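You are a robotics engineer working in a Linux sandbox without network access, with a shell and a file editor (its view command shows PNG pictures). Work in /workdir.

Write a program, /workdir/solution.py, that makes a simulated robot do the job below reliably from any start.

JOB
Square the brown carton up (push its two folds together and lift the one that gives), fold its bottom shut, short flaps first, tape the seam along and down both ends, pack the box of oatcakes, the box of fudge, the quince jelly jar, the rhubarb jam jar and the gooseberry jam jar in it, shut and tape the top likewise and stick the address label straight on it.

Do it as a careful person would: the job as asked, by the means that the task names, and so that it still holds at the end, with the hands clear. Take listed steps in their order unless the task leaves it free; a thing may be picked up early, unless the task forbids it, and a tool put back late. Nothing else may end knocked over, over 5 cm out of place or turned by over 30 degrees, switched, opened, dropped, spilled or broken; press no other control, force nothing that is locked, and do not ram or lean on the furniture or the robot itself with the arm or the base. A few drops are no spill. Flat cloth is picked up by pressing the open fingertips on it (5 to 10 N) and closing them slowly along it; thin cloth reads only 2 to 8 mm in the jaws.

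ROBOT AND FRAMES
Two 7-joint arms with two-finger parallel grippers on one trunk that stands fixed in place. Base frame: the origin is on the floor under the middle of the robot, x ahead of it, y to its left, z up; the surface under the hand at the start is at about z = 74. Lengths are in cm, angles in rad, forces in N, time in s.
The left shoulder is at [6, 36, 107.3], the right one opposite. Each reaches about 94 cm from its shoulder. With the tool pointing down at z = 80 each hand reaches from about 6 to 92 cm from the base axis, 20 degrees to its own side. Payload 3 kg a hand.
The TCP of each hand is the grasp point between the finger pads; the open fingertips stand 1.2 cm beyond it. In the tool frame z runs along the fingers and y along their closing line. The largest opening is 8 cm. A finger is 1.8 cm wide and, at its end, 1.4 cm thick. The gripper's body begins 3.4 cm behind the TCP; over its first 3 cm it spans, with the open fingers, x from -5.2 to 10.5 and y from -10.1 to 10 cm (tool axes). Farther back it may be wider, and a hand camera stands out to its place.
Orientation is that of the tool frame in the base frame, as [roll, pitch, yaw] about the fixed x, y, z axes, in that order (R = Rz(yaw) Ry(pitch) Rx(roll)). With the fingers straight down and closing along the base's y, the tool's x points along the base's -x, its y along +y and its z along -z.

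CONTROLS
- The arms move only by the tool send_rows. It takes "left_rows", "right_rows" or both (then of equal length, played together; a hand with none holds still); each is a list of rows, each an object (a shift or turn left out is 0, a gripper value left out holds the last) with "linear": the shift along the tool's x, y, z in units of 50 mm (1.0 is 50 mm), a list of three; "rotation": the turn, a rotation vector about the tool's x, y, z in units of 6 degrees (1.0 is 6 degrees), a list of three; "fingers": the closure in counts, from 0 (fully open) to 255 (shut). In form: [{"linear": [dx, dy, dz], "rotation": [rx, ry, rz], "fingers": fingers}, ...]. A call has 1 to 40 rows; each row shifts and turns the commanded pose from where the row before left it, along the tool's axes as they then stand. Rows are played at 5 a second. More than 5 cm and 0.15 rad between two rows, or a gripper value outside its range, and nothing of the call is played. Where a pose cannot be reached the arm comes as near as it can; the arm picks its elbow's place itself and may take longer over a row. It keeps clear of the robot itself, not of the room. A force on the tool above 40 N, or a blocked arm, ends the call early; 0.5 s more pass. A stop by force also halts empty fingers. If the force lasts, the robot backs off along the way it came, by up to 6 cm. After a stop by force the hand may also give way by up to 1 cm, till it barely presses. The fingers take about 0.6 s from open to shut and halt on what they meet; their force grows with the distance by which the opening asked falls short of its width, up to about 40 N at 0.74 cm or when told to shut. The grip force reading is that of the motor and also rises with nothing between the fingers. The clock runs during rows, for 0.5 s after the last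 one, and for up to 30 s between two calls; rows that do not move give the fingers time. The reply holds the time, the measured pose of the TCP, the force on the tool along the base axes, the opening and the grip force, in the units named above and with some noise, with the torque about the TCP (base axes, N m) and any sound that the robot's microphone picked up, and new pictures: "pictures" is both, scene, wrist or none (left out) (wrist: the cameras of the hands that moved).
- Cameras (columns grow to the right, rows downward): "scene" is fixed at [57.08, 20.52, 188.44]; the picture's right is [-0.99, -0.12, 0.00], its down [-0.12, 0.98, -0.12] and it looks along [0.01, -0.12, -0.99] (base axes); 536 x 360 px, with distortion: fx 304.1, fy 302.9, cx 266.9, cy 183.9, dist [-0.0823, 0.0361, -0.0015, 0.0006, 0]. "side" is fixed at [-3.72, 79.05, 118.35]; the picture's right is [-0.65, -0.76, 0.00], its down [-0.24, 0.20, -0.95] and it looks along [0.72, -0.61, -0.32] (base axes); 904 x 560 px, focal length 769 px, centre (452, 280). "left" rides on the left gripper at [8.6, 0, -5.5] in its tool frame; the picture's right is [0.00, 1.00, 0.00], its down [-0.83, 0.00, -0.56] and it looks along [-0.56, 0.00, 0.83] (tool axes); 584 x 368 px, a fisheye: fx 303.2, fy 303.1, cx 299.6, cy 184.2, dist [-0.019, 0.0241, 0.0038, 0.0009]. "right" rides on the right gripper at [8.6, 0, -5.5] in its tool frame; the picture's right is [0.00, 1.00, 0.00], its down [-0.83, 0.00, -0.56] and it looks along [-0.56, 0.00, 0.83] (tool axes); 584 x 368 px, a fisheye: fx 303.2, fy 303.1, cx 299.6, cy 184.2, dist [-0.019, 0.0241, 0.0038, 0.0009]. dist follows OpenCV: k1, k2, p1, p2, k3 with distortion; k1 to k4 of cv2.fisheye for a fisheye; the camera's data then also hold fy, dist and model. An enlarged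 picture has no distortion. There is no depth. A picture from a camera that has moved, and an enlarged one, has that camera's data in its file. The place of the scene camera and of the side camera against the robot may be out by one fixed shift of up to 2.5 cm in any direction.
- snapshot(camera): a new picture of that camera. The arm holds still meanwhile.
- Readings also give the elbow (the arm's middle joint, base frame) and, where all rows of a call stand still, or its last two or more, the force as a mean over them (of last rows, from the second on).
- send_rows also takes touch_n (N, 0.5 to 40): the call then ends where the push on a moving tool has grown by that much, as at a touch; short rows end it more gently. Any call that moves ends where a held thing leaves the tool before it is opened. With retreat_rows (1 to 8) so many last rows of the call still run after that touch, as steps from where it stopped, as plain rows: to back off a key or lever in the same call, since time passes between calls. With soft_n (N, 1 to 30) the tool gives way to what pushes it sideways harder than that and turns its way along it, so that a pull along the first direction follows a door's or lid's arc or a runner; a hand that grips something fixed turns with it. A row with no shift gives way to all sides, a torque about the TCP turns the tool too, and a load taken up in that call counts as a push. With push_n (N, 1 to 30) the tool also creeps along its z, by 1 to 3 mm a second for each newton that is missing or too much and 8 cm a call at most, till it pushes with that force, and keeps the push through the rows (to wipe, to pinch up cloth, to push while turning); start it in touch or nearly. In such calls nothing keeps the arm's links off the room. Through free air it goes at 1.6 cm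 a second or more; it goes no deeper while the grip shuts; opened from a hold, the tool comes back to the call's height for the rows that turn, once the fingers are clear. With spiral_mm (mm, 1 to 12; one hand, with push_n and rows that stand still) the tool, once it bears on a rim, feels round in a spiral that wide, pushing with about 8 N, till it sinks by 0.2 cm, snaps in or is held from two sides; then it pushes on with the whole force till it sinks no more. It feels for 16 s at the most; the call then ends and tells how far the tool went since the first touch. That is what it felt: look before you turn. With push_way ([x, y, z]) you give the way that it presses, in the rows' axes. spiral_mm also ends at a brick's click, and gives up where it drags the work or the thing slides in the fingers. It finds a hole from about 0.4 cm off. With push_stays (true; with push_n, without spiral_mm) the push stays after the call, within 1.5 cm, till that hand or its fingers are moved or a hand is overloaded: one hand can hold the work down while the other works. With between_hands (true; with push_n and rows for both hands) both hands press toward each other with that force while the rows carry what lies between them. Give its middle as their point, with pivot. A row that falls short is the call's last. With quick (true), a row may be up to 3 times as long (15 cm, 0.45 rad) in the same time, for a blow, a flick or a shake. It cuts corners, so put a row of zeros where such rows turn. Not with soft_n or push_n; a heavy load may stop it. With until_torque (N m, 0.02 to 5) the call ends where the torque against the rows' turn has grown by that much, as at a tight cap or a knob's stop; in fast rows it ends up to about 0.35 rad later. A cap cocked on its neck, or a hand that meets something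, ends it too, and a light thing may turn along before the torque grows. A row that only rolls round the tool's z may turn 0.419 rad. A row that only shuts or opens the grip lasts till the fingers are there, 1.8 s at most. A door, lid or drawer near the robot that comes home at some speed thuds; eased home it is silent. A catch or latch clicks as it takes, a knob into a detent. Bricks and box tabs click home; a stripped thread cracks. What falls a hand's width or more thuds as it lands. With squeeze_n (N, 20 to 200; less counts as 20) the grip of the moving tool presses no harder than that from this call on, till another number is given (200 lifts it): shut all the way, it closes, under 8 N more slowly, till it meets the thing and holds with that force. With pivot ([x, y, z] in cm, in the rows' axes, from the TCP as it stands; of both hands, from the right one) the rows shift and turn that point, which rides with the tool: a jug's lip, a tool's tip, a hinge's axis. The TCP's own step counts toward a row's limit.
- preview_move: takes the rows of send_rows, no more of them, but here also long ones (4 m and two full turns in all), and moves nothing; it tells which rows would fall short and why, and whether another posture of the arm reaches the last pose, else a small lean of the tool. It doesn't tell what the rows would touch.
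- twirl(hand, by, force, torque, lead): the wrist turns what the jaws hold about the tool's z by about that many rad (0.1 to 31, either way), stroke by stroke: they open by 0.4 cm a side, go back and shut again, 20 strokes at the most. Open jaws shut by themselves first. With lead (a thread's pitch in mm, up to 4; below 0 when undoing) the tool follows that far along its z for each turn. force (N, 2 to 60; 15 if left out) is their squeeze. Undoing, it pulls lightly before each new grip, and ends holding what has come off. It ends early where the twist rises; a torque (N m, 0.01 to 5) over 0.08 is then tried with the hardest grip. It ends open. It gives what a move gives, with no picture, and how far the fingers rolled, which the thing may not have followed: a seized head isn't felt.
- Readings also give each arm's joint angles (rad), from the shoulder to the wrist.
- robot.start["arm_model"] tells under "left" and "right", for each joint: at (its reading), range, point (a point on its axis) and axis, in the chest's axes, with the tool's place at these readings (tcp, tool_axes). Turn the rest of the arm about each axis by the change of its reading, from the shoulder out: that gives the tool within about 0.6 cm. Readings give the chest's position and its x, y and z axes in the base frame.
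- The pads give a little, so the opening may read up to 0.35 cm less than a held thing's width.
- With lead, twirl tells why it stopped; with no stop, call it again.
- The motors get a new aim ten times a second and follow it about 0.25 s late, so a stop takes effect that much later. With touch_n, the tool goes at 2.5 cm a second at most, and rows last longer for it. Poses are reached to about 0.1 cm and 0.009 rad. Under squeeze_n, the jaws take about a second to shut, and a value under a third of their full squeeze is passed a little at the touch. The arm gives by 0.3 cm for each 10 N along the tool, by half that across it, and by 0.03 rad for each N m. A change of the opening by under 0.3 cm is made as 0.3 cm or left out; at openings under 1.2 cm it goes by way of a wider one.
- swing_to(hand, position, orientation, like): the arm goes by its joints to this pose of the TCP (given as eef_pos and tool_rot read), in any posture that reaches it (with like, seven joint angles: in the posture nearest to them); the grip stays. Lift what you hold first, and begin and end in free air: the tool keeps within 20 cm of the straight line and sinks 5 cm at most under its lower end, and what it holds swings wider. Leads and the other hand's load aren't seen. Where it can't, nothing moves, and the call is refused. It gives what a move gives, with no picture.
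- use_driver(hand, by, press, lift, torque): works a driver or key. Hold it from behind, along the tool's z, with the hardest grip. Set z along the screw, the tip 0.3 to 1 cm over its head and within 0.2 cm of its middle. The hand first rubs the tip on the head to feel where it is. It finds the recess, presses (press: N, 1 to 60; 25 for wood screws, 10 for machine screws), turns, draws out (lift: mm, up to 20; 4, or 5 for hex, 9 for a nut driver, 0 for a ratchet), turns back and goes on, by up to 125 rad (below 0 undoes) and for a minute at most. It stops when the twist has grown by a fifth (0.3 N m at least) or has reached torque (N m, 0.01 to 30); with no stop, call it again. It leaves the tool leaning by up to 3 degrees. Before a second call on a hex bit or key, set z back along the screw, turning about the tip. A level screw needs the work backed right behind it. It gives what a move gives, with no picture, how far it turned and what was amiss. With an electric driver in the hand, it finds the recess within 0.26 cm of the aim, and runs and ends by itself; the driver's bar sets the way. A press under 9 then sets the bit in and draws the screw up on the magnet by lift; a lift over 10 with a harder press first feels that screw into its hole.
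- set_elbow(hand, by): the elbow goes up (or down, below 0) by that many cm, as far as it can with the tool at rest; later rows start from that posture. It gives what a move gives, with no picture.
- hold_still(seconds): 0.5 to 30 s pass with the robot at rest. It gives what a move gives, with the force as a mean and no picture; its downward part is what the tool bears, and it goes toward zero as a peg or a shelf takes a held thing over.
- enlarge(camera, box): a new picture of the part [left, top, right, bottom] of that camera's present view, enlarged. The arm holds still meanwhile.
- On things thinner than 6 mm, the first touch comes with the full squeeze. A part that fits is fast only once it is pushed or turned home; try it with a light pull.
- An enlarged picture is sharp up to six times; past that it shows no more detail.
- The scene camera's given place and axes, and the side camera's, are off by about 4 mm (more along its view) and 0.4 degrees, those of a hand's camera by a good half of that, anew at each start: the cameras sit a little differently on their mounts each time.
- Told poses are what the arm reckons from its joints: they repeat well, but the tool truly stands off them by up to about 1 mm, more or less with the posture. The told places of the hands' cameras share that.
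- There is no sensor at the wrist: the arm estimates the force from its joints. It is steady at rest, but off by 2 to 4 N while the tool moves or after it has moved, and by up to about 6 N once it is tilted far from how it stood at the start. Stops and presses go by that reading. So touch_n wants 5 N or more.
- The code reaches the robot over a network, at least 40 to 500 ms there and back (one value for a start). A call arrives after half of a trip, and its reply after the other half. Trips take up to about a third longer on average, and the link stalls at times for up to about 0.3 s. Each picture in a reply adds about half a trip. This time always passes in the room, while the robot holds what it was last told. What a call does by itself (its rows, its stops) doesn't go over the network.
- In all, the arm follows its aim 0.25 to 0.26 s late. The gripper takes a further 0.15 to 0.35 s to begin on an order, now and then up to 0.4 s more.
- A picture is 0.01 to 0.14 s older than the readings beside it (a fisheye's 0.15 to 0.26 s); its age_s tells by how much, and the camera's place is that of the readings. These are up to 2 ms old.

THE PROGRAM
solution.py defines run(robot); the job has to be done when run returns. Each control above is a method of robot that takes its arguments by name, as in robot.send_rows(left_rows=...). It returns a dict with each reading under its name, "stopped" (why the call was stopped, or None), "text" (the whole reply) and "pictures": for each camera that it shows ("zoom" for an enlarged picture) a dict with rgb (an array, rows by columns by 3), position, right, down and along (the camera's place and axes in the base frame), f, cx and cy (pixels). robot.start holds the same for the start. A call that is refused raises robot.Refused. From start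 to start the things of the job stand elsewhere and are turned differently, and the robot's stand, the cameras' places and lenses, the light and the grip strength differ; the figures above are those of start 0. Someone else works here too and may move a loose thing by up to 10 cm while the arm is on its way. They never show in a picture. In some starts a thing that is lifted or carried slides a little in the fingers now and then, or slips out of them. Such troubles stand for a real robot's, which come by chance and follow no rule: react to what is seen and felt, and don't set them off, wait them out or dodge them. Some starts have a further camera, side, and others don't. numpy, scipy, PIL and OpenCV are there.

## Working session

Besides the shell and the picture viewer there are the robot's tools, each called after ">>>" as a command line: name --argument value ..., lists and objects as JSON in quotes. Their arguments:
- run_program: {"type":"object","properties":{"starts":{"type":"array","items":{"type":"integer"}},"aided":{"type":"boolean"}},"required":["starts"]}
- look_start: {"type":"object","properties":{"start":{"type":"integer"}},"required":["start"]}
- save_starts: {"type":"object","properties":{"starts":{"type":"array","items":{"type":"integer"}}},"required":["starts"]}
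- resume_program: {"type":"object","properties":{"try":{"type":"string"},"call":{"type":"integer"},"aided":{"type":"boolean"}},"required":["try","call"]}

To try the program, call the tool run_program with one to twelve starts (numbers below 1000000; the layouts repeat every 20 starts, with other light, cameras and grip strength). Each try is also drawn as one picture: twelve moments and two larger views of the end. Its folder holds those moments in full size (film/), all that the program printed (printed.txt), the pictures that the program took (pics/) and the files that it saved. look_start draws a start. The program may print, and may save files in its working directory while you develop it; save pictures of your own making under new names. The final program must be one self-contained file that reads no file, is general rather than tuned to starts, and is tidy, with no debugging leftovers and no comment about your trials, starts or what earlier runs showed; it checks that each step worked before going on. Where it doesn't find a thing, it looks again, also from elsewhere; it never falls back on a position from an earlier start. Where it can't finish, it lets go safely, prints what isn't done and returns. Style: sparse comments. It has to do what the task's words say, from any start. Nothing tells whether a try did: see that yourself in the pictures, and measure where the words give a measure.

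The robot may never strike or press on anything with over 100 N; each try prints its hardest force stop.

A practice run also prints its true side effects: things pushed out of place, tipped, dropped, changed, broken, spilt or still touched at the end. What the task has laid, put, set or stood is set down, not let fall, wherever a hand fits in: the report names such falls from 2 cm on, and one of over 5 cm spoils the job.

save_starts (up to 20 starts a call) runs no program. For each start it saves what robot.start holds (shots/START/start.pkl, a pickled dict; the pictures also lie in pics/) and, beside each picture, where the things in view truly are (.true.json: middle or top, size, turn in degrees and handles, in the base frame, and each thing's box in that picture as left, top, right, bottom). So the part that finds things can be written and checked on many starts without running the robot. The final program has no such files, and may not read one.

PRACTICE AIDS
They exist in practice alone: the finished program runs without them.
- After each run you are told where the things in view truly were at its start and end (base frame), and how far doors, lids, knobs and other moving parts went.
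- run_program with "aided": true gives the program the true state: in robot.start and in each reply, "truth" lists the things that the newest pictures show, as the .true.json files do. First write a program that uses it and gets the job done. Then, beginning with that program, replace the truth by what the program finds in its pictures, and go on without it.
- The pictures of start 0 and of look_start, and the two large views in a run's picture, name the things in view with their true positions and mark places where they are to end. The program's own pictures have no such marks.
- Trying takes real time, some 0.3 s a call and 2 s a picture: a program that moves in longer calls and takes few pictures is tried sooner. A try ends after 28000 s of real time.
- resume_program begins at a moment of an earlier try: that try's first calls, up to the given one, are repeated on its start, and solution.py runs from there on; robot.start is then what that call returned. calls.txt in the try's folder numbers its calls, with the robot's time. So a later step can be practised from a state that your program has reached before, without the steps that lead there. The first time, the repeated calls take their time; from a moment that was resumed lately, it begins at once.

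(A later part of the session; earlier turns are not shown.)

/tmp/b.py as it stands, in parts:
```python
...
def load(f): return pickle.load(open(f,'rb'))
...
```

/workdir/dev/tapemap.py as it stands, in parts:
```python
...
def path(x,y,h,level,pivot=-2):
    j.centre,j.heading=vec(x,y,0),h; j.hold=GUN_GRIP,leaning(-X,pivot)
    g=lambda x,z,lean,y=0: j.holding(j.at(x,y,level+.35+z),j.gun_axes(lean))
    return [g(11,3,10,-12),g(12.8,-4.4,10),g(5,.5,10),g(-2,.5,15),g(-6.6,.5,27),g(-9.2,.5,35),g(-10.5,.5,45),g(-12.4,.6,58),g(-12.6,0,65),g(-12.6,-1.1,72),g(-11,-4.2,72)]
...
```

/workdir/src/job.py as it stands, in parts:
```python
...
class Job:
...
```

>>> run_program --starts '[150,151,152,153,154,155,156,157,158,159]'

```text
start 150: the program ran to its end; ended at 858 s after 459 calls; force stops 0; side effects: none; picture: runs/089_start150/film.png
truly, at the start (base frame, cm): brown carton middle [50.5, -1.3, 74.2], turned -94.0 degrees; box of oatcakes middle [65.4, 41.2, 77.4], turned -73.0 degrees; brown carton inside top [46.3, -1.0, 81.3], turned -94.0 degrees; box of fudge middle [59.1, 31.9, 77.1], turned -73.0 degrees; quince jelly jar middle [46.0, 37.8, 77.5], turned -73.0 degrees; rhubarb jam jar middle [49.7, 29.5, 77.5], turned -73.0 degrees; gooseberry jam jar middle [54.6, 40.5, 77.5], turned -73.0 degrees; address label middle [55.2, -48.4, 81.5], turned -92.0 degrees; brown carton back wall middle [49.5, -15.2, 75.1], turned to 178.0 degrees (shut 90.0, open 0.0); brown carton left wall middle [50.7, 1.7, 74.8], turned to 2.0 degrees (shut 90.0, open 0.0); brown carton front bottom flap middle [42.1, -0.7, 74.2], turned to 0.0 degrees (shut 90.0, open 0.0); brown carton back bottom flap middle [41.1, -14.6, 75.1], turned to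 0.0 degrees (shut 90.0, open 0.0); brown carton left bottom flap middle [42.7, 2.3, 74.8], turned to 0.0 degrees (shut 90.0, open 0.0); brown carton left top flap middle [58.6, 1.1, 74.8], turned to 0.0 degrees (shut 90.0, open 0.0); brown carton front top flap middle [58.8, -1.9, 74.2], turned to 0.0 degrees (shut 90.0, open 0.0); brown carton back top flap middle [57.8, -15.8, 75.1], turned to 0.0 degrees (shut 90.0, open 0.0)
truly, at the end (base frame, cm): brown carton middle [51.8, 12.3, 79.0], turned 0.0 degrees; box of oatcakes middle [47.9, 0.5, 77.7], turned 177.0 degrees; brown carton inside top [51.8, 5.2, 74.8], turned 0.0 degrees; box of fudge middle [57.3, 0.7, 77.5], turned -82.0 degrees; quince jelly jar middle [57.8, 7.0, 77.8], turned -72.0 degrees; rhubarb jam jar middle [52.2, 7.0, 77.4], turned -73.0 degrees; gooseberry jam jar middle [46.4, 7.0, 77.8], turned -112.0 degrees; address label middle [51.9, 2.2, 84.0], turned -90.0 degrees; brown carton front top flap middle [51.8, 8.8, 83.8], turned to 90.3 degrees (shut 90.0, open 0.0); brown carton back top flap middle [52.2, 1.5, 83.8], turned to 90.3 degrees (shut 90.0, open 0.0); brown carton right top flap middle [58.6, 5.0, 83.4], turned to 89.9 degrees (shut 90.0, open 0.0); brown carton left top flap middle [45.4, 5.3, 83.4], turned to 89.9 degrees (shut 90.0, open 0.0); brown carton back wall middle [52.2, -2.0, 79.0], turned to 92.0 degrees (shut 90.0, open 0.0); brown carton right wall middle [62.2, 5.1, 79.0], turned to 88.0 degrees (shut 90.0, open 0.0); brown carton left wall middle [41.8, 5.2, 79.0], turned to 88.0 degrees (shut 90.0, open 0.0); brown carton front bottom flap middle [51.8, 8.8, 74.2], turned to 90.0 degrees (shut 90.0, open 0.0)
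truly, parts that move: brown carton back wall turns from 90 (shut) to 0 (open) degrees: 178 at the start, 45.2 to 178 on the way, 92 at the end; brown carton left wall turns from 90 (shut) to 0 (open) degrees: 2 at the start, 2 to 134.8 on the way, 88 at the end; brown carton front bottom flap turns from 90 (shut) to 0 (open) degrees: 0 at the start, -1.5 to 90.3 on the way, 90 at the end; brown carton back bottom flap turns from 90 (shut) to 0 (open) degrees: 0 at the start, -1.9 to 90.3 on the way, 90 at the end; brown carton left bottom flap turns from 90 (shut) to 0 (open) degrees: 0 at the start, 0 to 102.1 on the way, 89.7 at the end; brown carton left top flap turns from 90 (shut) to 0 (open) degrees: 0 at the start, 0 to 102.6 on the way, 89.9 at the end; brown carton front top flap turns from 90 (shut) to 0 (open) degrees: 0 at the start, -136.4 to 90.3 on the way, 90.3 at the end; brown carton back top flap turns from 90 (shut) to 0 (open) degrees: 0 at the start, -134.2 to 90.3 on the way, 90.3 at the end

start 151: the program ran to its end; ended at 851 s after 452 calls; force stops 1, the hardest at 40 N; side effects: none; picture: runs/089_start151/film.png
truly, at the start (base frame, cm): brown carton middle [52.3, 15.9, 74.2], turned -98.0 degrees; box of oatcakes middle [47.3, 53.1, 77.4], turned 13.0 degrees; brown carton inside top [48.2, 16.5, 81.3], turned -98.0 degrees; box of fudge middle [56.1, 46.1, 77.1], turned 13.0 degrees; quince jelly jar middle [49.4, 33.5, 77.5], turned 13.0 degrees; rhubarb jam jar middle [57.9, 36.6, 77.5], turned 13.0 degrees; gooseberry jam jar middle [47.3, 42.3, 77.5], turned 13.0 degrees; address label middle [53.1, -35.6, 81.5], turned -75.0 degrees; brown carton back wall middle [50.3, 2.1, 75.1], turned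 to 178.0 degrees (shut 90.0, open 0.0); brown carton back top flap middle [58.6, 0.9, 75.1], turned to 0.0 degrees (shut 90.0, open 0.0); preserves tray middle [51.5, 43.8, 74.5], turned 13.0 degrees; brown carton back bottom flap middle [42.0, 3.3, 75.1], turned to 0.0 degrees (shut 90.0, open 0.0); brown carton right bottom flap middle [42.0, 0.2, 74.4], turned to -0.0 degrees (shut 90.0, open 0.0); brown carton left wall middle [52.8, 18.9, 74.8], turned to 2.0 degrees (shut 90.0, open 0.0); brown carton front top flap middle [60.6, 14.7, 74.2], turned to 0.0 degrees (shut 90.0, open 0.0); carton leaflet middle [78.1, 10.3, 87.3], turned -95.0 degrees
truly, at the end (base frame, cm): brown carton middle [48.4, 15.7, 79.0], turned -4.0 degrees; box of oatcakes middle [43.3, 4.1, 77.7], turned -5.0 degrees; brown carton inside top [47.9, 8.5, 74.8], turned -4.0 degrees; box of fudge middle [53.0, 3.6, 77.5], turned 93.0 degrees; quince jelly jar middle [54.0, 9.9, 77.8], turned 13.0 degrees; rhubarb jam jar middle [48.3, 10.3, 77.4], turned 14.0 degrees; gooseberry jam jar middle [42.4, 10.7, 77.8], turned -31.0 degrees; address label middle [47.6, 5.5, 84.0], turned -95.0 degrees; brown carton back top flap middle [48.2, 4.9, 83.8], turned to 90.3 degrees (shut 90.0, open 0.0); brown carton front top flap middle [48.2, 12.1, 83.8], turned to 90.3 degrees (shut 90.0, open 0.0); brown carton left top flap middle [41.6, 9.1, 83.4], turned to 89.9 degrees (shut 90.0, open 0.0); brown carton right top flap middle [54.8, 7.9, 83.4], turned to 89.9 degrees (shut 90.0, open 0.0); brown carton back wall middle [47.9, 1.3, 79.0], turned to 92.2 degrees (shut 90.0, open 0.0); brown carton left wall middle [38.0, 9.2, 79.0], turned to 87.8 degrees (shut 90.0, open 0.0); brown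 carton right wall middle [58.3, 7.8, 79.0], turned to 87.8 degrees (shut 90.0, open 0.0); red tape gun middle [53.2, -19.4, 76.9], turned 1.0 degrees
truly, parts that move: brown carton back wall turns from 90 (shut) to 0 (open) degrees: 178 at the start, 45 to 178 on the way, 92.2 at the end; brown carton back top flap turns from 90 (shut) to 0 (open) degrees: 0 at the start, -137.1 to 90.3 on the way, 90.3 at the end; brown carton back bottom flap turns from 90 (shut) to 0 (open) degrees: 0 at the start, -1.7 to 90.3 on the way, 90 at the end; brown carton right bottom flap turns from 90 (shut) to 0 (open) degrees: -0 at the start, -0.1 to 103.7 on the way, 89.7 at the end; brown carton left wall turns from 90 (shut) to 0 (open) degrees: 2 at the start, 2 to 87.8 on the way, 87.8 at the end; brown carton front top flap turns from 90 (shut) to 0 (open) degrees: 0 at the start, -132.6 to 90.3 on the way, 90.3 at the end; brown carton front bottom flap turns from 90 (shut) to 0 (open) degrees: 0 at the start, -1.5 to 90.3 on the way, 90 at the end; brown carton left bottom flap turns from 90 (shut) to 0 (open) degrees: 0 at the start, 0 to 101.5 on the way, 89.7 at the end
Trying again: stopped in row 3 (right hand): the force on the tool passed its limit at 40 N (the readings are from after the stop).

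start 152: the program ran to its end; ended at 839 s after 450 calls; force stops 1, the hardest at 40 N; side effects: none; picture: runs/089_start152/film.png
truly, at the start (base frame, cm): brown carton middle [46.3, 13.9, 74.2], turned -74.0 degrees; box of oatcakes middle [61.1, 41.3, 77.4], turned -119.0 degrees; brown carton inside top [42.2, 12.7, 81.3], turned -74.0 degrees; box of fudge middle [50.0, 39.6, 77.1], turned -119.0 degrees; quince jelly jar middle [45.3, 53.1, 77.5], turned -119.0 degrees; rhubarb jam jar middle [41.8, 44.8, 77.5], turned -119.0 degrees; gooseberry jam jar middle [53.2, 48.7, 77.5], turned -119.0 degrees; address label middle [51.2, -42.0, 81.5], turned -73.0 degrees; brown carton back top flap middle [58.2, 2.8, 75.1], turned to 0.0 degrees (shut 90.0, open 0.0); brown carton right top flap middle [58.7, -0.2, 74.4], turned to -0.0 degrees (shut 90.0, open 0.0); carton leaflet middle [78.8, 5.4, 87.3], turned -82.0 degrees; brown carton back wall middle [50.2, 0.5, 75.1], turned to 178.0 degrees (shut 90.0, open 0.0); brown carton right wall middle [51.0, -2.4, 74.4], turned to 2.0 degrees (shut 90.0, open 0.0); brown carton right bottom flap middle [43.3, -4.6, 74.4], turned to -0.0 degrees (shut 90.0, open 0.0); brown carton back bottom flap middle [42.1, -1.9, 75.1], turned to 0.0 degrees (shut 90.0, open 0.0); red tape gun middle [52.4, -25.1, 76.9], turned 0.0 degrees
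truly, at the end (base frame, cm): brown carton middle [48.3, 17.8, 79.0], turned -5.0 degrees; box of oatcakes middle [43.1, 6.2, 77.7], turned 176.0 degrees; brown carton inside top [47.7, 10.7, 74.8], turned -5.0 degrees; box of fudge middle [53.0, 5.8, 77.5], turned -86.0 degrees; quince jelly jar middle [54.1, 11.9, 77.8], turned -122.0 degrees; rhubarb jam jar middle [48.4, 12.5, 77.4], turned -119.0 degrees; gooseberry jam jar middle [42.4, 12.9, 77.8], turned -161.0 degrees; address label middle [47.7, 7.8, 84.0], turned -94.0 degrees; brown carton back top flap middle [47.9, 7.0, 83.8], turned to 90.3 degrees (shut 90.0, open 0.0); brown carton front top flap middle [48.0, 14.3, 83.8], turned to 90.3 degrees (shut 90.0, open 0.0); brown carton right top flap middle [54.5, 10.0, 83.4], turned to 90.0 degrees (shut 90.0, open 0.0); brown carton left top flap middle [41.4, 11.3, 83.4], turned to 89.9 degrees (shut 90.0, open 0.0); brown carton back wall middle [47.6, 3.5, 79.0], turned to 92.1 degrees (shut 90.0, open 0.0); brown carton right wall middle [58.1, 9.8, 79.0], turned to 87.9 degrees (shut 90.0, open 0.0); brown carton left wall middle [37.8, 11.5, 79.0], turned to 87.9 degrees (shut 90.0, open 0.0); brown carton back bottom flap middle [47.9, 7.0, 74.2], turned to 90.0 degrees (shut 90.0, open 0.0)
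truly, parts that move: brown carton back top flap turns from 90 (shut) to 0 (open) degrees: 0 at the start, -135.7 to 90.3 on the way, 90.3 at the end; brown carton right top flap turns from 90 (shut) to 0 (open) degrees: -0 at the start, -0 to 103.4 on the way, 90 at the end; brown carton back wall turns from 90 (shut) to 0 (open) degrees: 178 at the start, 45.3 to 178 on the way, 92.1 at the end; brown carton right wall turns from 90 (shut) to 0 (open) degrees: 2 at the start, 2 to 134.7 on the way, 87.9 at the end; brown carton right bottom flap turns from 90 (shut) to 0 (open) degrees: -0 at the start, -0.1 to 103.8 on the way, 89.7 at the end; brown carton back bottom flap turns from 90 (shut) to 0 (open) degrees: 0 at the start, -1.8 to 90.4 on the way, 90 at the end; brown carton left wall turns from 90 (shut) to 0 (open) degrees: 2 at the start, 2 to 134.7 on the way, 87.9 at the end; brown carton left bottom flap turns from 90 (shut) to 0 (open) degrees: 0 at the start, 0 to 102.2 on the way, 89.7 at the end
Trying again: stopped in row 9 (left hand): the force on the tool passed its limit at 40 N (the readings are from after the stop).

start 153: the program ran to its end; ended at 841 s after 455 calls; force stops 0; side effects: none; picture: runs/089_start153/film.png
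truly, at the start (base frame, cm): brown carton middle [56.1, 9.7, 74.2], turned -65.0 degrees; box of oatcakes middle [64.7, 34.8, 77.4], turned 93.0 degrees; brown carton inside top [52.3, 7.9, 81.3], turned -65.0 degrees; box of fudge middle [73.1, 42.3, 77.1], turned 93.0 degrees; quince jelly jar middle [84.3, 33.5, 77.5], turned 93.0 degrees; rhubarb jam jar middle [82.8, 42.4, 77.5], turned 93.0 degrees; gooseberry jam jar middle [75.3, 33.0, 77.5], turned 93.0 degrees; address label middle [58.2, -44.8, 81.5], turned -106.0 degrees; brown carton back bottom flap middle [54.5, -6.5, 75.1], turned to 0.0 degrees (shut 90.0, open 0.0); brown carton right bottom flap middle [56.1, -9.1, 74.4], turned to -0.0 degrees (shut 90.0, open 0.0); brown carton back wall middle [62.1, -2.9, 75.1], turned to 178.0 degrees (shut 90.0, open 0.0); brown carton front bottom flap middle [48.5, 6.1, 74.2], turned to 0.0 degrees (shut 90.0, open 0.0); brown carton right wall middle [63.4, -5.7, 74.4], turned to 2.0 degrees (shut 90.0, open 0.0); brown carton left bottom flap middle [47.6, 9.0, 74.8], turned to 0.0 degrees (shut 90.0, open 0.0); preserves tray middle [74.6, 37.4, 74.5], turned 93.0 degrees; brown carton left wall middle [54.8, 12.4, 74.8], turned to 2.0 degrees (shut 90.0, open 0.0)
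truly, at the end (base frame, cm): brown carton middle [56.0, 11.1, 79.0], turned -6.0 degrees; box of oatcakes middle [50.6, -0.4, 77.7], turned -8.0 degrees; brown carton inside top [55.3, 3.9, 74.8], turned -6.0 degrees; box of fudge middle [60.6, -1.1, 77.5], turned 93.0 degrees; quince jelly jar middle [61.2, 4.8, 77.8], turned 108.0 degrees; rhubarb jam jar middle [55.4, 5.4, 77.4], turned -123.0 degrees; gooseberry jam jar middle [50.6, 5.7, 77.8], turned -71.0 degrees; address label middle [55.1, 0.9, 84.0], turned -96.0 degrees; brown carton front top flap middle [55.7, 7.5, 83.8], turned to 90.3 degrees (shut 90.0, open 0.0); brown carton back top flap middle [55.5, 0.3, 83.8], turned to 90.3 degrees (shut 90.0, open 0.0); brown carton left top flap middle [49.0, 4.7, 83.4], turned to 89.9 degrees (shut 90.0, open 0.0); brown carton right top flap middle [62.2, 3.1, 83.4], turned to 90.0 degrees (shut 90.0, open 0.0); brown carton back wall middle [55.1, -3.3, 79.0], turned to 92.2 degrees (shut 90.0, open 0.0); brown carton right wall middle [65.7, 2.9, 79.0], turned to 87.8 degrees (shut 90.0, open 0.0); brown carton left wall middle [45.4, 4.9, 79.0], turned to 87.8 degrees (shut 90.0, open 0.0); brown carton front bottom flap middle [55.7, 7.5, 74.2], turned to 90.0 degrees (shut 90.0, open 0.0)
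truly, parts that move: brown carton back bottom flap turns from 90 (shut) to 0 (open) degrees: 0 at the start, -1.9 to 90.3 on the way, 90 at the end; brown carton right bottom flap turns from 90 (shut) to 0 (open) degrees: -0 at the start, -0.1 to 103.3 on the way, 89.7 at the end; brown carton back wall turns from 90 (shut) to 0 (open) degrees: 178 at the start, 45 to 178 on the way, 92.2 at the end; brown carton front bottom flap turns from 90 (shut) to 0 (open) degrees: 0 at the start, -1.5 to 90.3 on the way, 90 at the end; brown carton right wall turns from 90 (shut) to 0 (open) degrees: 2 at the start, 2 to 135 on the way, 87.8 at the end; brown carton left bottom flap turns from 90 (shut) to 0 (open) degrees: 0 at the start, 0 to 102.8 on the way, 89.7 at the end; brown carton left wall turns from 90 (shut) to 0 (open) degrees: 2 at the start, 2 to 135 on the way, 87.8 at the end; brown carton left top flap turns from 90 (shut) to 0 (open) degrees: 0 at the start, 0 to 102.3 on the way, 89.9 at the end

start 154: the program ran to its end; ended at 1366 s after 637 calls; force stops 2, the hardest at 40 N; side effects: none; picture: runs/089_start154/film.png
truly, at the start (base frame, cm): brown carton middle [45.4, 5.7, 74.2], turned -90.0 degrees; box of oatcakes middle [45.3, 44.0, 77.4], turned -11.0 degrees; brown carton inside top [41.2, 5.7, 81.3], turned -90.0 degrees; box of fudge middle [50.5, 34.0, 77.1], turned -11.0 degrees; quince jelly jar middle [39.2, 25.3, 77.5], turned -11.0 degrees; rhubarb jam jar middle [48.2, 24.6, 77.5], turned -11.0 degrees; gooseberry jam jar middle [40.9, 34.2, 77.5], turned -11.0 degrees; address label middle [48.9, -44.3, 81.5], turned -90.0 degrees; carton leaflet middle [75.5, -3.3, 87.3], turned -90.0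 degrees; brown carton back top flap middle [53.8, -8.3, 75.1], turned to 0.0 degrees (shut 90.0, open 0.0); brown carton front top flap middle [53.8, 5.7, 74.2], turned to 0.0 degrees (shut 90.0, open 0.0); brown carton left top flap middle [53.4, 8.7, 74.8], turned to 0.0 degrees (shut 90.0, open 0.0); preserves tray middle [45.4, 33.8, 74.5], turned -11.0 degrees; brown carton back wall middle [45.5, -8.3, 75.1], turned to 178.0 degrees (shut 90.0, open 0.0); brown carton left wall middle [45.5, 8.7, 74.8], turned to 2.0 degrees (shut 90.0, open 0.0); red tape gun middle [47.5, -29.3, 76.9], turned 0.0 degrees
truly, at the end (base frame, cm): brown carton middle [48.7, 13.3, 79.0], turned -3.0 degrees; box of oatcakes middle [43.9, 1.7, 77.7], turned 175.0 degrees; brown carton inside top [48.3, 6.2, 74.8], turned -3.0 degrees; box of fudge middle [53.6, 1.3, 77.5], turned -86.0 degrees; quince jelly jar middle [54.4, 7.6, 77.8], turned -12.0 degrees; rhubarb jam jar middle [48.6, 7.9, 77.4], turned -10.0 degrees; gooseberry jam jar middle [43.3, 8.2, 77.8], turned -50.0 degrees; address label middle [48.4, 3.3, 84.0], turned -94.0 degrees; brown carton front top flap middle [48.5, 9.8, 83.8], turned to 90.3 degrees (shut 90.0, open 0.0); brown carton back top flap middle [48.7, 2.5, 83.8], turned to 90.3 degrees (shut 90.0, open 0.0); brown carton left top flap middle [42.0, 6.6, 83.4], turned to 89.9 degrees (shut 90.0, open 0.0); brown carton right top flap middle [55.2, 5.7, 83.4], turned to 89.9 degrees (shut 90.0, open 0.0); brown carton back wall middle [48.5, -1.0, 79.0], turned to 92.5 degrees (shut 90.0, open 0.0); brown carton right wall middle [58.8, 5.6, 79.0], turned to 87.5 degrees (shut 90.0, open 0.0); brown carton left wall middle [38.4, 6.7, 79.0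], turned to 87.5 degrees (shut 90.0, open 0.0); brown carton back bottom flap middle [48.7, 2.5, 74.2], turned to 90.0 degrees (shut 90.0, open 0.0)
truly, parts that move: brown carton back top flap turns from 90 (shut) to 0 (open) degrees: 0 at the start, -136.3 to 90.3 on the way, 90.3 at the end; brown carton front top flap turns from 90 (shut) to 0 (open) degrees: 0 at the start, -137.2 to 90.3 on the way, 90.3 at the end; brown carton left top flap turns from 90 (shut) to 0 (open) degrees: 0 at the start, 0 to 102.1 on the way, 89.9 at the end; brown carton back wall turns from 90 (shut) to 0 (open) degrees: 178 at the start, 45 to 178 on the way, 92.5 at the end; brown carton left wall turns from 90 (shut) to 0 (open) degrees: 2 at the start, 2 to 135 on the way, 87.5 at the end; brown carton left bottom flap turns from 90 (shut) to 0 (open) degrees: 0 at the start, 0 to 101.8 on the way, 89.7 at the end; brown carton front bottom flap turns from 90 (shut) to 0 (open) degrees: 0 at the start, -1.5 to 90.3 on the way, 90 at the end; brown carton back bottom flap turns from 90 (shut) to 0 (open) degrees: 0 at the start, -2 to 90.3 on the way, 90 at the end
Trying again: stopped in row 5 (right hand): the held thing left the tool.
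Trying again: stopped in row 8 (right hand): the force on the tool passed its limit at 40 N (the readings are from after the stop).
Trying again: stopped in row 18 (right hand): the force on the tool passed its limit at 40 N (the readings are from after the stop).
Trying again: the tape gun was not found.
Trying again: stopped in row 5 (right hand): the held thing left the tool.

start 155: the program ran to its end; ended at 826 s after 450 calls; force stops 0; side effects: none; picture: runs/089_start155/film.png
truly, at the start (base frame, cm): brown carton middle [47.3, 6.9, 74.2], turned -103.0 degrees; box of oatcakes middle [63.6, 35.4, 77.4], turned -122.0 degrees; brown carton inside top [43.2, 7.8, 81.3], turned -103.0 degrees; box of fudge middle [52.5, 34.1, 77.1], turned -122.0 degrees; quince jelly jar middle [48.4, 47.8, 77.5], turned -122.0 degrees; rhubarb jam jar middle [44.5, 39.6, 77.5], turned -122.0 degrees; gooseberry jam jar middle [56.0, 43.0, 77.5], turned -122.0 degrees; address label middle [53.6, -46.0, 81.5], turned -87.0 degrees; brown carton back wall middle [44.1, -6.7, 75.1], turned to 178.0 degrees (shut 90.0, open 0.0); brown carton back top flap middle [52.2, -8.7, 75.1], turned to 0.0 degrees (shut 90.0, open 0.0); brown carton right wall middle [43.4, -9.7, 74.4], turned to 2.0 degrees (shut 90.0, open 0.0); brown carton right top flap middle [51.1, -11.5, 74.4], turned to -0.0 degrees (shut 90.0, open 0.0); brown carton back bottom flap middle [35.9, -4.8, 75.1], turned to 0.0 degrees (shut 90.0, open 0.0); brown carton front top flap middle [55.5, 4.9, 74.2], turned to 0.0 degrees (shut 90.0, open 0.0); brown carton right bottom flap middle [35.6, -7.8, 74.4], turned to -0.0 degrees (shut 90.0, open 0.0); brown carton left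 wall middle [48.0, 9.8, 74.8], turned to 2.0 degrees (shut 90.0, open 0.0)
truly, at the end (base frame, cm): brown carton middle [51.5, 13.4, 79.0], turned -1.0 degrees; box of oatcakes middle [47.1, 1.6, 77.7], turned 176.0 degrees; brown carton inside top [51.4, 6.2, 74.8], turned -1.0 degrees; box of fudge middle [57.4, 1.7, 77.5], turned -82.0 degrees; quince jelly jar middle [57.7, 7.7, 77.8], turned -121.0 degrees; rhubarb jam jar middle [51.9, 7.8, 77.4], turned -122.0 degrees; gooseberry jam jar middle [46.2, 7.9, 77.8], turned -162.0 degrees; address label middle [51.5, 3.1, 84.0], turned -91.0 degrees; brown carton front top flap middle [51.5, 9.8, 83.8], turned to 90.3 degrees (shut 90.0, open 0.0); brown carton back top flap middle [52.0, 2.6, 83.8], turned to 90.3 degrees (shut 90.0, open 0.0); brown carton left top flap middle [45.1, 6.5, 83.4], turned to 90.0 degrees (shut 90.0, open 0.0); brown carton right top flap middle [58.4, 6.0, 83.4], turned to 90.0 degrees (shut 90.0, open 0.0); brown carton back wall middle [52.0, -0.9, 79.0], turned to 92.5 degrees (shut 90.0, open 0.0); brown carton left wall middle [41.6, 6.3, 79.0], turned to 87.5 degrees (shut 90.0, open 0.0); brown carton right wall middle [61.9, 6.1, 79.0], turned to 87.5 degrees (shut 90.0, open 0.0); brown carton front bottom flap middle [51.5, 9.8, 74.2], turned to 90.0 degrees (shut 90.0, open 0.0)
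truly, parts that move: brown carton back wall turns from 90 (shut) to 0 (open) degrees: 178 at the start, 45 to 178 on the way, 92.5 at the end; brown carton back top flap turns from 90 (shut) to 0 (open) degrees: 0 at the start, -135.9 to 90.3 on the way, 90.3 at the end; brown carton right wall turns from 90 (shut) to 0 (open) degrees: 2 at the start, 2 to 135 on the way, 87.5 at the end; brown carton right top flap turns from 90 (shut) to 0 (open) degrees: -0 at the start, -0 to 102.4 on the way, 90 at the end; brown carton back bottom flap turns from 90 (shut) to 0 (open) degrees: 0 at the start, -1.7 to 90.3 on the way, 90 at the end; brown carton front top flap turns from 90 (shut) to 0 (open) degrees: 0 at the start, -136.2 to 90.3 on the way, 90.3 at the end; brown carton right bottom flap turns from 90 (shut) to 0 (open) degrees: -0 at the start, -0 to 103.4 on the way, 89.7 at the end; brown carton left wall turns from 90 (shut) to 0 (open) degrees: 2 at the start, 2 to 135 on the way, 87.5 at the end

start 156: the program ran to its end; ended at 786 s after 437 calls; force stops 0; side effects: none; picture: runs/089_start156/film.png
truly, at the start (base frame, cm): brown carton middle [58.1, 8.5, 74.2], turned -88.0 degrees; box of oatcakes middle [47.6, 31.4, 77.4], turned 99.0 degrees; brown carton inside top [53.9, 8.3, 81.3], turned -88.0 degrees; box of fudge middle [55.2, 39.7, 77.1], turned 99.0 degrees; quince jelly jar middle [67.3, 32.1, 77.5], turned 99.0 degrees; rhubarb jam jar middle [64.9, 40.8, 77.5], turned 99.0 degrees; gooseberry jam jar middle [58.4, 30.6, 77.5], turned 99.0 degrees; address label middle [55.8, -45.7, 81.5], turned -86.0 degrees; brown carton back bottom flap middle [50.3, -5.8, 75.1], turned to 0.0 degrees (shut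 90.0, open 0.0); brown carton right bottom flap middle [50.8, -8.8, 74.4], turned to -0.0 degrees (shut 90.0, open 0.0); brown carton back wall middle [58.6, -5.5, 75.1], turned to 178.0 degrees (shut 90.0, open 0.0); brown carton right wall middle [58.8, -8.5, 74.4], turned to 2.0 degrees (shut 90.0, open 0.0); red tape gun middle [55.4, -30.7, 76.9], turned -1.0 degrees; brown carton back top flap middle [67.0, -5.2, 75.1], turned to 0.0 degrees (shut 90.0, open 0.0); brown carton right top flap middle [66.8, -8.2, 74.4], turned to -0.0 degrees (shut 90.0, open 0.0); preserves tray middle [57.2, 35.0, 74.5], turned 99.0 degrees
truly, at the end (base frame, cm): brown carton middle [54.2, 10.6, 79.0], turned -10.0 degrees; box of oatcakes middle [48.5, -0.2, 77.7], turned -14.0 degrees; brown carton inside top [53.0, 3.5, 74.8], turned -10.0 degrees; box of fudge middle [57.6, -2.0, 77.5], turned 86.0 degrees; quince jelly jar middle [59.3, 4.6, 77.8], turned 98.0 degrees; rhubarb jam jar middle [53.8, 5.5, 77.4], turned 99.0 degrees; gooseberry jam jar middle [48.1, 6.6, 77.8], turned 49.0 degrees; address label middle [52.4, 0.5, 84.0], turned -100.0 degrees; brown carton back top flap middle [52.9, -0.1, 83.8], turned to 90.3 degrees (shut 90.0, open 0.0); brown carton front top flap middle [53.6, 7.1, 83.8], turned to 90.3 degrees (shut 90.0, open 0.0); brown carton right top flap middle [59.8, 2.2, 83.4], turned to 89.9 degrees (shut 90.0, open 0.0); brown carton left top flap middle [46.8, 4.7, 83.4], turned to 89.9 degrees (shut 90.0, open 0.0); brown carton back wall middle [52.3, -3.6, 79.0], turned to 92.2 degrees (shut 90.0, open 0.0); brown carton left wall middle [43.2, 5.2, 79.0], turned to 87.8 degrees (shut 90.0, open 0.0); brown carton right wall middle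 [63.3, 1.7, 79.0], turned to 87.8 degrees (shut 90.0, open 0.0); brown carton back bottom flap middle [52.9, -0.1, 74.2], turned to 90.0 degrees (shut 90.0, open 0.0)
truly, parts that move: brown carton back bottom flap turns from 90 (shut) to 0 (open) degrees: 0 at the start, -1.7 to 90.3 on the way, 90 at the end; brown carton right bottom flap turns from 90 (shut) to 0 (open) degrees: -0 at the start, -0 to 103.7 on the way, 89.7 at the end; brown carton back wall turns from 90 (shut) to 0 (open) degrees: 178 at the start, 45 to 178 on the way, 92.2 at the end; brown carton right wall turns from 90 (shut) to 0 (open) degrees: 2 at the start, 2 to 135 on the way, 87.8 at the end; brown carton back top flap turns from 90 (shut) to 0 (open) degrees: 0 at the start, -137.4 to 90.3 on the way, 90.3 at the end; brown carton right top flap turns from 90 (shut) to 0 (open) degrees: -0 at the start, -1.5 to 102.9 on the way, 89.9 at the end; brown carton left wall turns from 90 (shut) to 0 (open) degrees: 2 at the start, 2 to 135 on the way, 87.8 at the end; brown carton left top flap turns from 90 (shut) to 0 (open) degrees: 0 at the start, -1.4 to 103 on the way, 89.9 at the end

start 157: the program ran to its end; ended at 976 s after 514 calls; force stops 0; side effects: none; picture: runs/089_start157/film.png
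truly, at the start (base frame, cm): brown carton middle [53.5, 10.9, 74.2], turned -100.0 degrees; box of oatcakes middle [63.8, 38.3, 77.4], turned -86.0 degrees; brown carton inside top [49.3, 11.6, 81.3], turned -100.0 degrees; box of fudge middle [55.6, 30.6, 77.1], turned -86.0 degrees; quince jelly jar middle [44.2, 39.2, 77.5], turned -86.0 degrees; rhubarb jam jar middle [45.9, 30.3, 77.5], turned -86.0 degrees; gooseberry jam jar middle [53.1, 39.9, 77.5], turned -85.0 degrees; address label middle [52.2, -46.8, 81.5], turned -77.0 degrees; preserves tray middle [54.0, 35.5, 74.5], turned -86.0 degrees; brown carton back top flap middle [59.4, -4.3, 75.1], turned to 0.0 degrees (shut 90.0, open 0.0); brown carton back wall middle [51.1, -2.9, 75.1], turned to 178.0 degrees (shut 90.0, open 0.0); brown carton front top flap middle [61.7, 9.5, 74.2], turned to 0.0 degrees (shut 90.0, open 0.0); brown carton left top flap middle [61.8, 12.6, 74.8], turned to 0.0 degrees (shut 90.0, open 0.0); brown carton back bottom flap middle [42.9, -1.5, 75.1], turned to 0.0 degrees (shut 90.0, open 0.0); carton leaflet middle [84.7, 0.8, 87.3], turned -80.0 degrees; brown carton left wall middle [54.0, 13.9, 74.8], turned to 2.0 degrees (shut 90.0, open 0.0)
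truly, at the end (base frame, cm): brown carton middle [53.3, 12.2, 79.0], turned 0.0 degrees; box of oatcakes middle [49.3, 0.8, 77.7], turned 172.0 degrees; brown carton inside top [53.3, 5.0, 74.8], turned 0.0 degrees; box of fudge middle [58.7, 0.4, 77.5], turned -84.0 degrees; quince jelly jar middle [59.4, 7.0, 77.8], turned -79.0 degrees; rhubarb jam jar middle [53.5, 7.0, 77.4], turned -78.0 degrees; gooseberry jam jar middle [47.9, 7.2, 77.8], turned -126.0 degrees; address label middle [53.6, 2.0, 84.0], turned -90.0 degrees; brown carton back top flap middle [53.9, 1.4, 83.8], turned to 90.3 degrees (shut 90.0, open 0.0); brown carton front top flap middle [53.3, 8.7, 83.8], turned to 90.3 degrees (shut 90.0, open 0.0); brown carton right top flap middle [60.3, 4.9, 83.4], turned to 89.9 degrees (shut 90.0, open 0.0); brown carton left top flap middle [47.0, 5.2, 83.4], turned to 89.9 degrees (shut 90.0, open 0.0); brown carton back wall middle [54.0, -2.1, 79.0], turned to 92.6 degrees (shut 90.0, open 0.0); brown carton right wall middle [63.8, 5.1, 79.0], turned to 87.4 degrees (shut 90.0, open 0.0); brown carton left wall middle [43.5, 5.0, 79.0], turned to 87.4 degrees (shut 90.0, open 0.0); brown carton back bottom flap middle [53.9, 1.4, 74.2], turned to 90.0 degrees (shut 90.0, open 0.0)
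truly, parts that move: brown carton back top flap turns from 90 (shut) to 0 (open) degrees: 0 at the start, -136.1 to 90.3 on the way, 90.3 at the end; brown carton back wall turns from 90 (shut) to 0 (open) degrees: 178 at the start, 45 to 178 on the way, 92.6 at the end; brown carton front top flap turns from 90 (shut) to 0 (open) degrees: 0 at the start, -136 to 90.3 on the way, 90.3 at the end; brown carton left top flap turns from 90 (shut) to 0 (open) degrees: 0 at the start, -1.5 to 102.2 on the way, 89.9 at the end; brown carton back bottom flap turns from 90 (shut) to 0 (open) degrees: 0 at the start, -2 to 90.3 on the way, 90 at the end; brown carton left wall turns from 90 (shut) to 0 (open) degrees: 2 at the start, 2 to 135 on the way, 87.4 at the end; brown carton right bottom flap turns from 90 (shut) to 0 (open) degrees: -0 at the start, -0 to 103.5 on the way, 89.7 at the end; brown carton left bottom flap turns from 90 (shut) to 0 (open) degrees: 0 at the start, 0 to 101.6 on the way, 89.7 at the end
Trying again: something is in the way of the box of oatcakes.
Trying again: the carton has slid away.

start 158: the program ran to its end; ended at 772 s after 452 calls; force stops 0; side effects: none; picture: runs/089_start158/film.png
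truly, at the start (base frame, cm): brown carton middle [64.6, -1.6, 74.2], turned -81.0 degrees; box of oatcakes middle [70.1, 37.8, 77.4], turned -35.0 degrees; brown carton inside top [60.4, -2.3, 81.3], turned -81.0 degrees; box of fudge middle [70.9, 26.6, 77.1], turned -35.0 degrees; quince jelly jar middle [57.0, 23.2, 77.5], turned -35.0 degrees; rhubarb jam jar middle [64.9, 18.9, 77.5], turned -35.0 degrees; gooseberry jam jar middle [62.1, 30.6, 77.5], turned -35.0 degrees; address label middle [63.0, -56.2, 81.5], turned -74.0 degrees; brown carton back wall middle [66.9, -15.4, 75.1], turned to 178.0 degrees (shut 90.0, open 0.0); preserves tray middle [66.1, 28.5, 74.5], turned -35.0 degrees; brown carton right wall middle [67.4, -18.4, 74.4], turned to 2.0 degrees (shut 90.0, open 0.0); brown carton back bottom flap middle [58.6, -16.8, 75.1], turned to 0.0 degrees (shut 90.0, open 0.0); brown carton right bottom flap middle [59.5, -19.7, 74.4], turned to -0.0 degrees (shut 90.0, open 0.0); brown carton back top flap middle [75.1, -14.1, 75.1], turned to 0.0 degrees (shut 90.0, open 0.0); brown carton right top flap middle [75.2, -17.1, 74.4], turned to -0.0 degrees (shut 90.0, open 0.0); red tape gun middle [67.5, -39.3, 76.9], turned 0.0 degrees
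truly, at the end (base frame, cm): brown carton middle [60.4, 0.1, 79.0], turned -1.0 degrees; box of oatcakes middle [61.4, 25.6, 76.4], turned -78.0 degrees; brown carton inside top [60.3, -7.1, 74.8], turned -1.0 degrees; box of fudge middle [70.9, 26.6, 77.1], turned -35.0 degrees; quince jelly jar middle [56.2, 23.1, 77.5], turned -23.0 degrees; rhubarb jam jar middle [65.3, 18.5, 77.5], turned -36.0 degrees; gooseberry jam jar middle [61.9, 33.5, 77.5], turned -5.0 degrees; address label middle [63.0, -56.2, 81.5], turned -74.0 degrees; brown carton front top flap middle [60.4, 3.4, 85.1], turned to -68.4 degrees (shut 90.0, open 0.0); brown carton back top flap middle [60.8, -17.6, 85.1], turned to -69.1 degrees (shut 90.0, open 0.0); preserves tray middle [66.1, 28.4, 74.5], turned -35.0 degrees; red tape gun middle [67.3, -39.4, 76.9], turned 1.0 degrees; brown carton left top flap middle [50.4, -7.0, 87.0], turned to 0.3 degrees (shut 90.0, open 0.0); brown carton right top flap middle [70.8, -7.2, 87.0], turned to 0.0 degrees (shut 90.0, open 0.0); brown carton back wall middle [60.8, -14.3, 79.0], turned to 92.4 degrees (shut 90.0, open 0.0); label feeder middle [65.5, -55.5, 77.7], turned -74.0 degrees
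truly, parts that move: brown carton back wall turns from 90 (shut) to 0 (open) degrees: 178 at the start, 45.4 to 178 on the way, 92.4 at the end; brown carton right wall turns from 90 (shut) to 0 (open) degrees: 2 at the start, 2 to 134.6 on the way, 87.6 at the end; brown carton back bottom flap turns from 90 (shut) to 0 (open) degrees: 0 at the start, -1.9 to 90.3 on the way, 90.2 at the end; brown carton right bottom flap turns from 90 (shut) to 0 (open) degrees: -0 at the start, -0 to 103.6 on the way, 89.9 at the end; brown carton back top flap turns from 90 (shut) to 0 (open) degrees: 0 at the start, -135.7 to 4.6 on the way, -69.1 at the end; brown carton right top flap turns from 90 (shut) to 0 (open) degrees: -0 at the start, -0 to -0 on the way, 0 at the end; brown carton left wall turns from 90 (shut) to 0 (open) degrees: 2 at the start, 2 to 134.6 on the way, 87.6 at the end; brown carton left bottom flap turns from 90 (shut) to 0 (open) degrees: 0 at the start, 0 to 100.4 on the way, 89.9 at the end
Trying again: a fold was missed.
Trying again: a fold was missed.
Trying again: stopped in row 8 (left hand): the held thing left the tool.
Trying again: the box of oatcakes could not be taken.
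Trying again: the box of oatcakes could not be taken.
Trying again: the box of oatcakes could not be taken.
Trying again: the box of oatcakes could not be taken.
Trying again: the box of oatcakes could not be taken.
Stopped: the box of oatcakes could not be taken. Not done: packing, shutting and taping the top, sticking the label on.

start 159: the program ran to its end; ended at 841 s after 461 calls; force stops 0; side effects: none; picture: runs/089_start159/film.png
truly, at the start (base frame, cm): brown carton middle [40.1, 10.4, 74.2], turned -70.0 degrees; box of oatcakes middle [43.0, 42.9, 77.4], turned 62.0 degrees; brown carton inside top [36.2, 8.9, 81.3], turned -70.0 degrees; box of fudge middle [54.1, 45.0, 77.1], turned 62.0 degrees; quince jelly jar middle [59.1, 31.6, 77.5], turned 62.0 degrees; rhubarb jam jar middle [62.4, 40.0, 77.5], turned 62.0 degrees; gooseberry jam jar middle [51.2, 35.8, 77.5], turned 62.0 degrees; address label middle [46.2, -43.5, 81.5], turned -97.0 degrees; carton leaflet middle [70.7, 1.8, 87.3], turned -86.0 degrees; brown carton back top flap middle [52.8, 0.1, 75.1], turned to 0.0 degrees (shut 90.0, open 0.0); brown carton right top flap middle [53.5, -2.8, 74.4], turned to -0.0 degrees (shut 90.0, open 0.0); preserves tray middle [52.8, 40.0, 74.5], turned 62.0 degrees; brown carton back wall middle [44.9, -2.7, 75.1], turned to 178.0 degrees (shut 90.0, open 0.0); brown carton right wall middle [46.0, -5.6, 74.4], turned to 2.0 degrees (shut 90.0, open 0.0); brown carton front top flap middle [48.0, 13.3, 74.2], turned to 0.0 degrees (shut 90.0, open 0.0); brown carton left top flap middle [46.6, 16.0, 74.8], turned to 0.0 degrees (shut 90.0, open 0.0)
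truly, at the end (base frame, cm): brown carton middle [48.6, 14.0, 79.0], turned -2.0 degrees; box of oatcakes middle [44.1, 2.2, 77.7], turned -2.0 degrees; brown carton inside top [48.4, 6.9, 74.8], turned -2.0 degrees; box of fudge middle [53.8, 2.1, 77.5], turned 95.0 degrees; quince jelly jar middle [54.4, 8.3, 77.8], turned 61.0 degrees; rhubarb jam jar middle [48.7, 8.5, 77.4], turned 62.0 degrees; gooseberry jam jar middle [43.2, 8.6, 77.8], turned 22.0 degrees; address label middle [48.1, 3.8, 84.0], turned -93.0 degrees; brown carton front top flap middle [48.5, 10.5, 83.8], turned to 90.3 degrees (shut 90.0, open 0.0); brown carton back top flap middle [48.8, 3.2, 83.8], turned to 90.3 degrees (shut 90.0, open 0.0); brown carton left top flap middle [42.0, 7.2, 83.4], turned to 90.0 degrees (shut 90.0, open 0.0); brown carton right top flap middle [55.3, 6.5, 83.4], turned to 90.0 degrees (shut 90.0, open 0.0); brown carton back wall middle [48.7, -0.3, 79.0], turned to 92.3 degrees (shut 90.0, open 0.0); brown carton left wall middle [38.5, 7.1, 79.0], turned to 87.7 degrees (shut 90.0, open 0.0); brown carton right wall middle [58.8, 6.6, 79.0], turned to 87.7 degrees (shut 90.0, open 0.0); carton leaflet middle [71.8, 1.9, 87.3], turned -88.0 degrees
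truly, parts that move: brown carton back top flap turns from 90 (shut) to 0 (open) degrees: 0 at the start, -136 to 90.3 on the way, 90.3 at the end; brown carton right top flap turns from 90 (shut) to 0 (open) degrees: -0 at the start, -0 to 103.1 on the way, 90 at the end; brown carton back wall turns from 90 (shut) to 0 (open) degrees: 178 at the start, 45.4 to 178 on the way, 92.3 at the end; brown carton right wall turns from 90 (shut) to 0 (open) degrees: 2 at the start, 2 to 134.6 on the way, 87.7 at the end; brown carton front top flap turns from 90 (shut) to 0 (open) degrees: 0 at the start, -134.2 to 90.3 on the way, 90.3 at the end; brown carton left top flap turns from 90 (shut) to 0 (open) degrees: 0 at the start, 0 to 103.3 on the way, 90 at the end; brown carton left wall turns from 90 (shut) to 0 (open) degrees: 2 at the start, 2 to 134.6 on the way, 87.7 at the end; brown carton left bottom flap turns from 90 (shut) to 0 (open) degrees: 0 at the start, 0 to 102.6 on the way, 89.7 at the end
Trying again: a fold was missed.
```

```bash
cd /workdir
cmp solution.py backup/solution_088.py && echo same; ls runs | tail -3
```

```text
same
089_start157
089_start158
089_start159
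```

View /workdir/runs/089_start158/film.png

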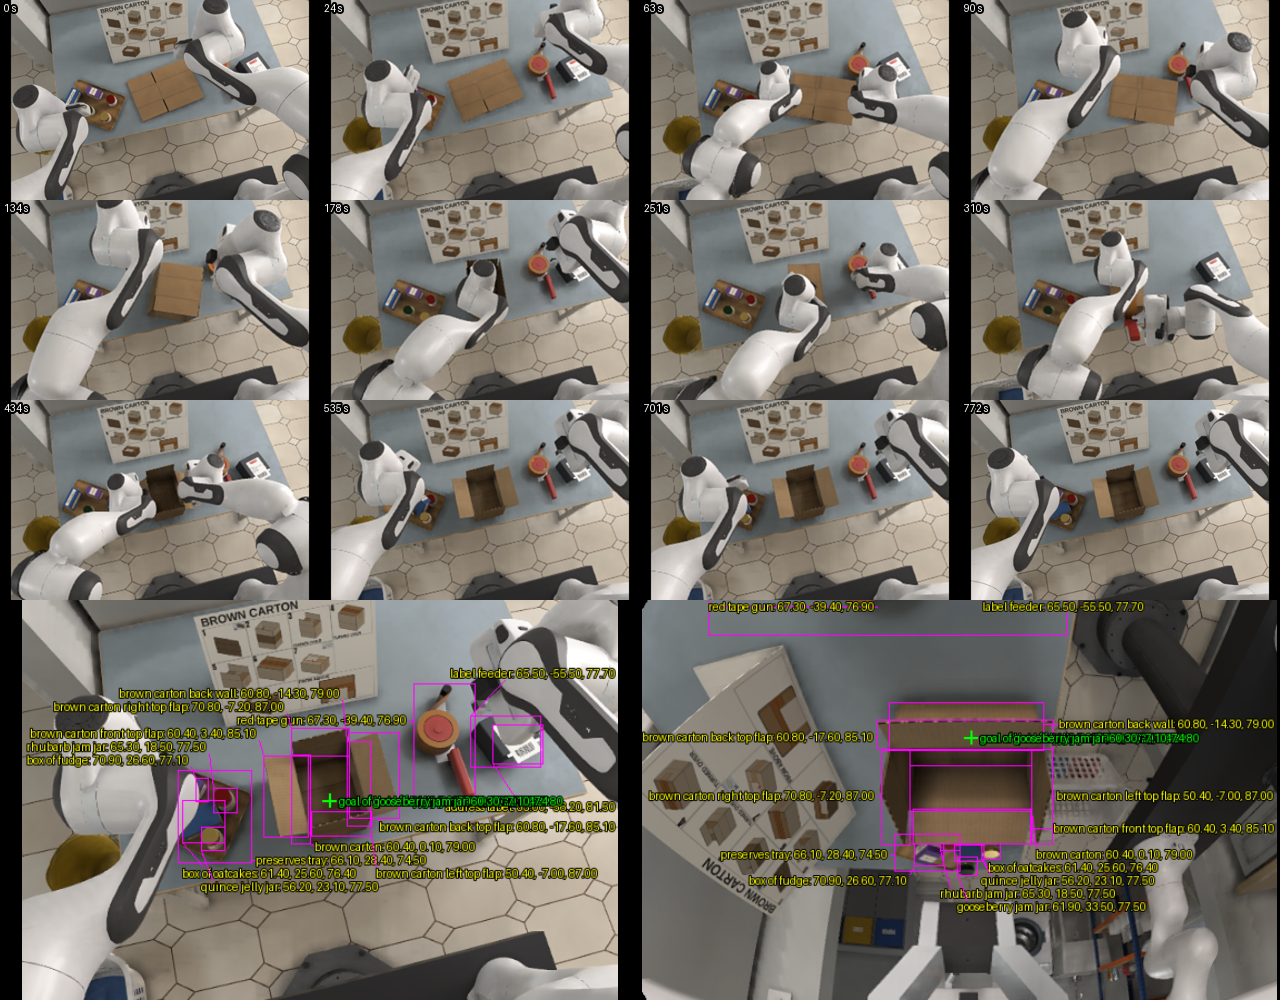

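```bash
cd /workdir; cat > dev/ends.py <<'EOF'
import sys,glob,json,cv2,numpy as np,os
# montage of the end-wall pictures that Job.taped takes
rows=[]
for d in sorted(sum([glob.glob('runs/%s_start*'%r) for r in sys.argv[1:]],[])):
    js=sorted(glob.glob(d+'/pics/*_left.json'))
    pairs=[]
    for j in js:
        n=int(os.path.basename(j)[:-10]); r=d+'/pics/%03d_right.json'%(n+1)
        if not os.path.exists(r): continue
        a,b=json.load(open(j)),json.load(open(r))
        if a['position'][0]<b['position'][0]-30 and abs(a['position'][2]-b['position'][2])<3 and a['position'][2]<106:
            pairs.append((a['position'][2]>100,j[:-4]+'png',r[:-4]+'png'))
    tiles=[]
    for bottom in (True,False):
        p=[x for x in pairs if x[0]==bottom]
        for k in (1,2):
            t=cv2.resize(cv2.imread(p[-1][k])[20:260,150:450],(150,120),interpolation=cv2.INTER_AREA) if p else np.zeros((120,150,3),np.uint8)
            tiles.append(t)
    row=np.hstack(tiles); cv2.putText(row,d.split('start')[1],(2,14),0,.5,(0,255,255),1); rows.append(row)
rows+= [np.zeros_like(rows[0])]*(len(rows)%2)
h=len(rows)//2
cv2.imwrite('/tmp/m.png',np.hstack([np.vstack(rows[:h]),np.full((120*h,8,3),255,np.uint8),np.vstack(rows[h:])]))
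EOF
python3 dev/ends.py 088 089
```

```text
(no output)
```

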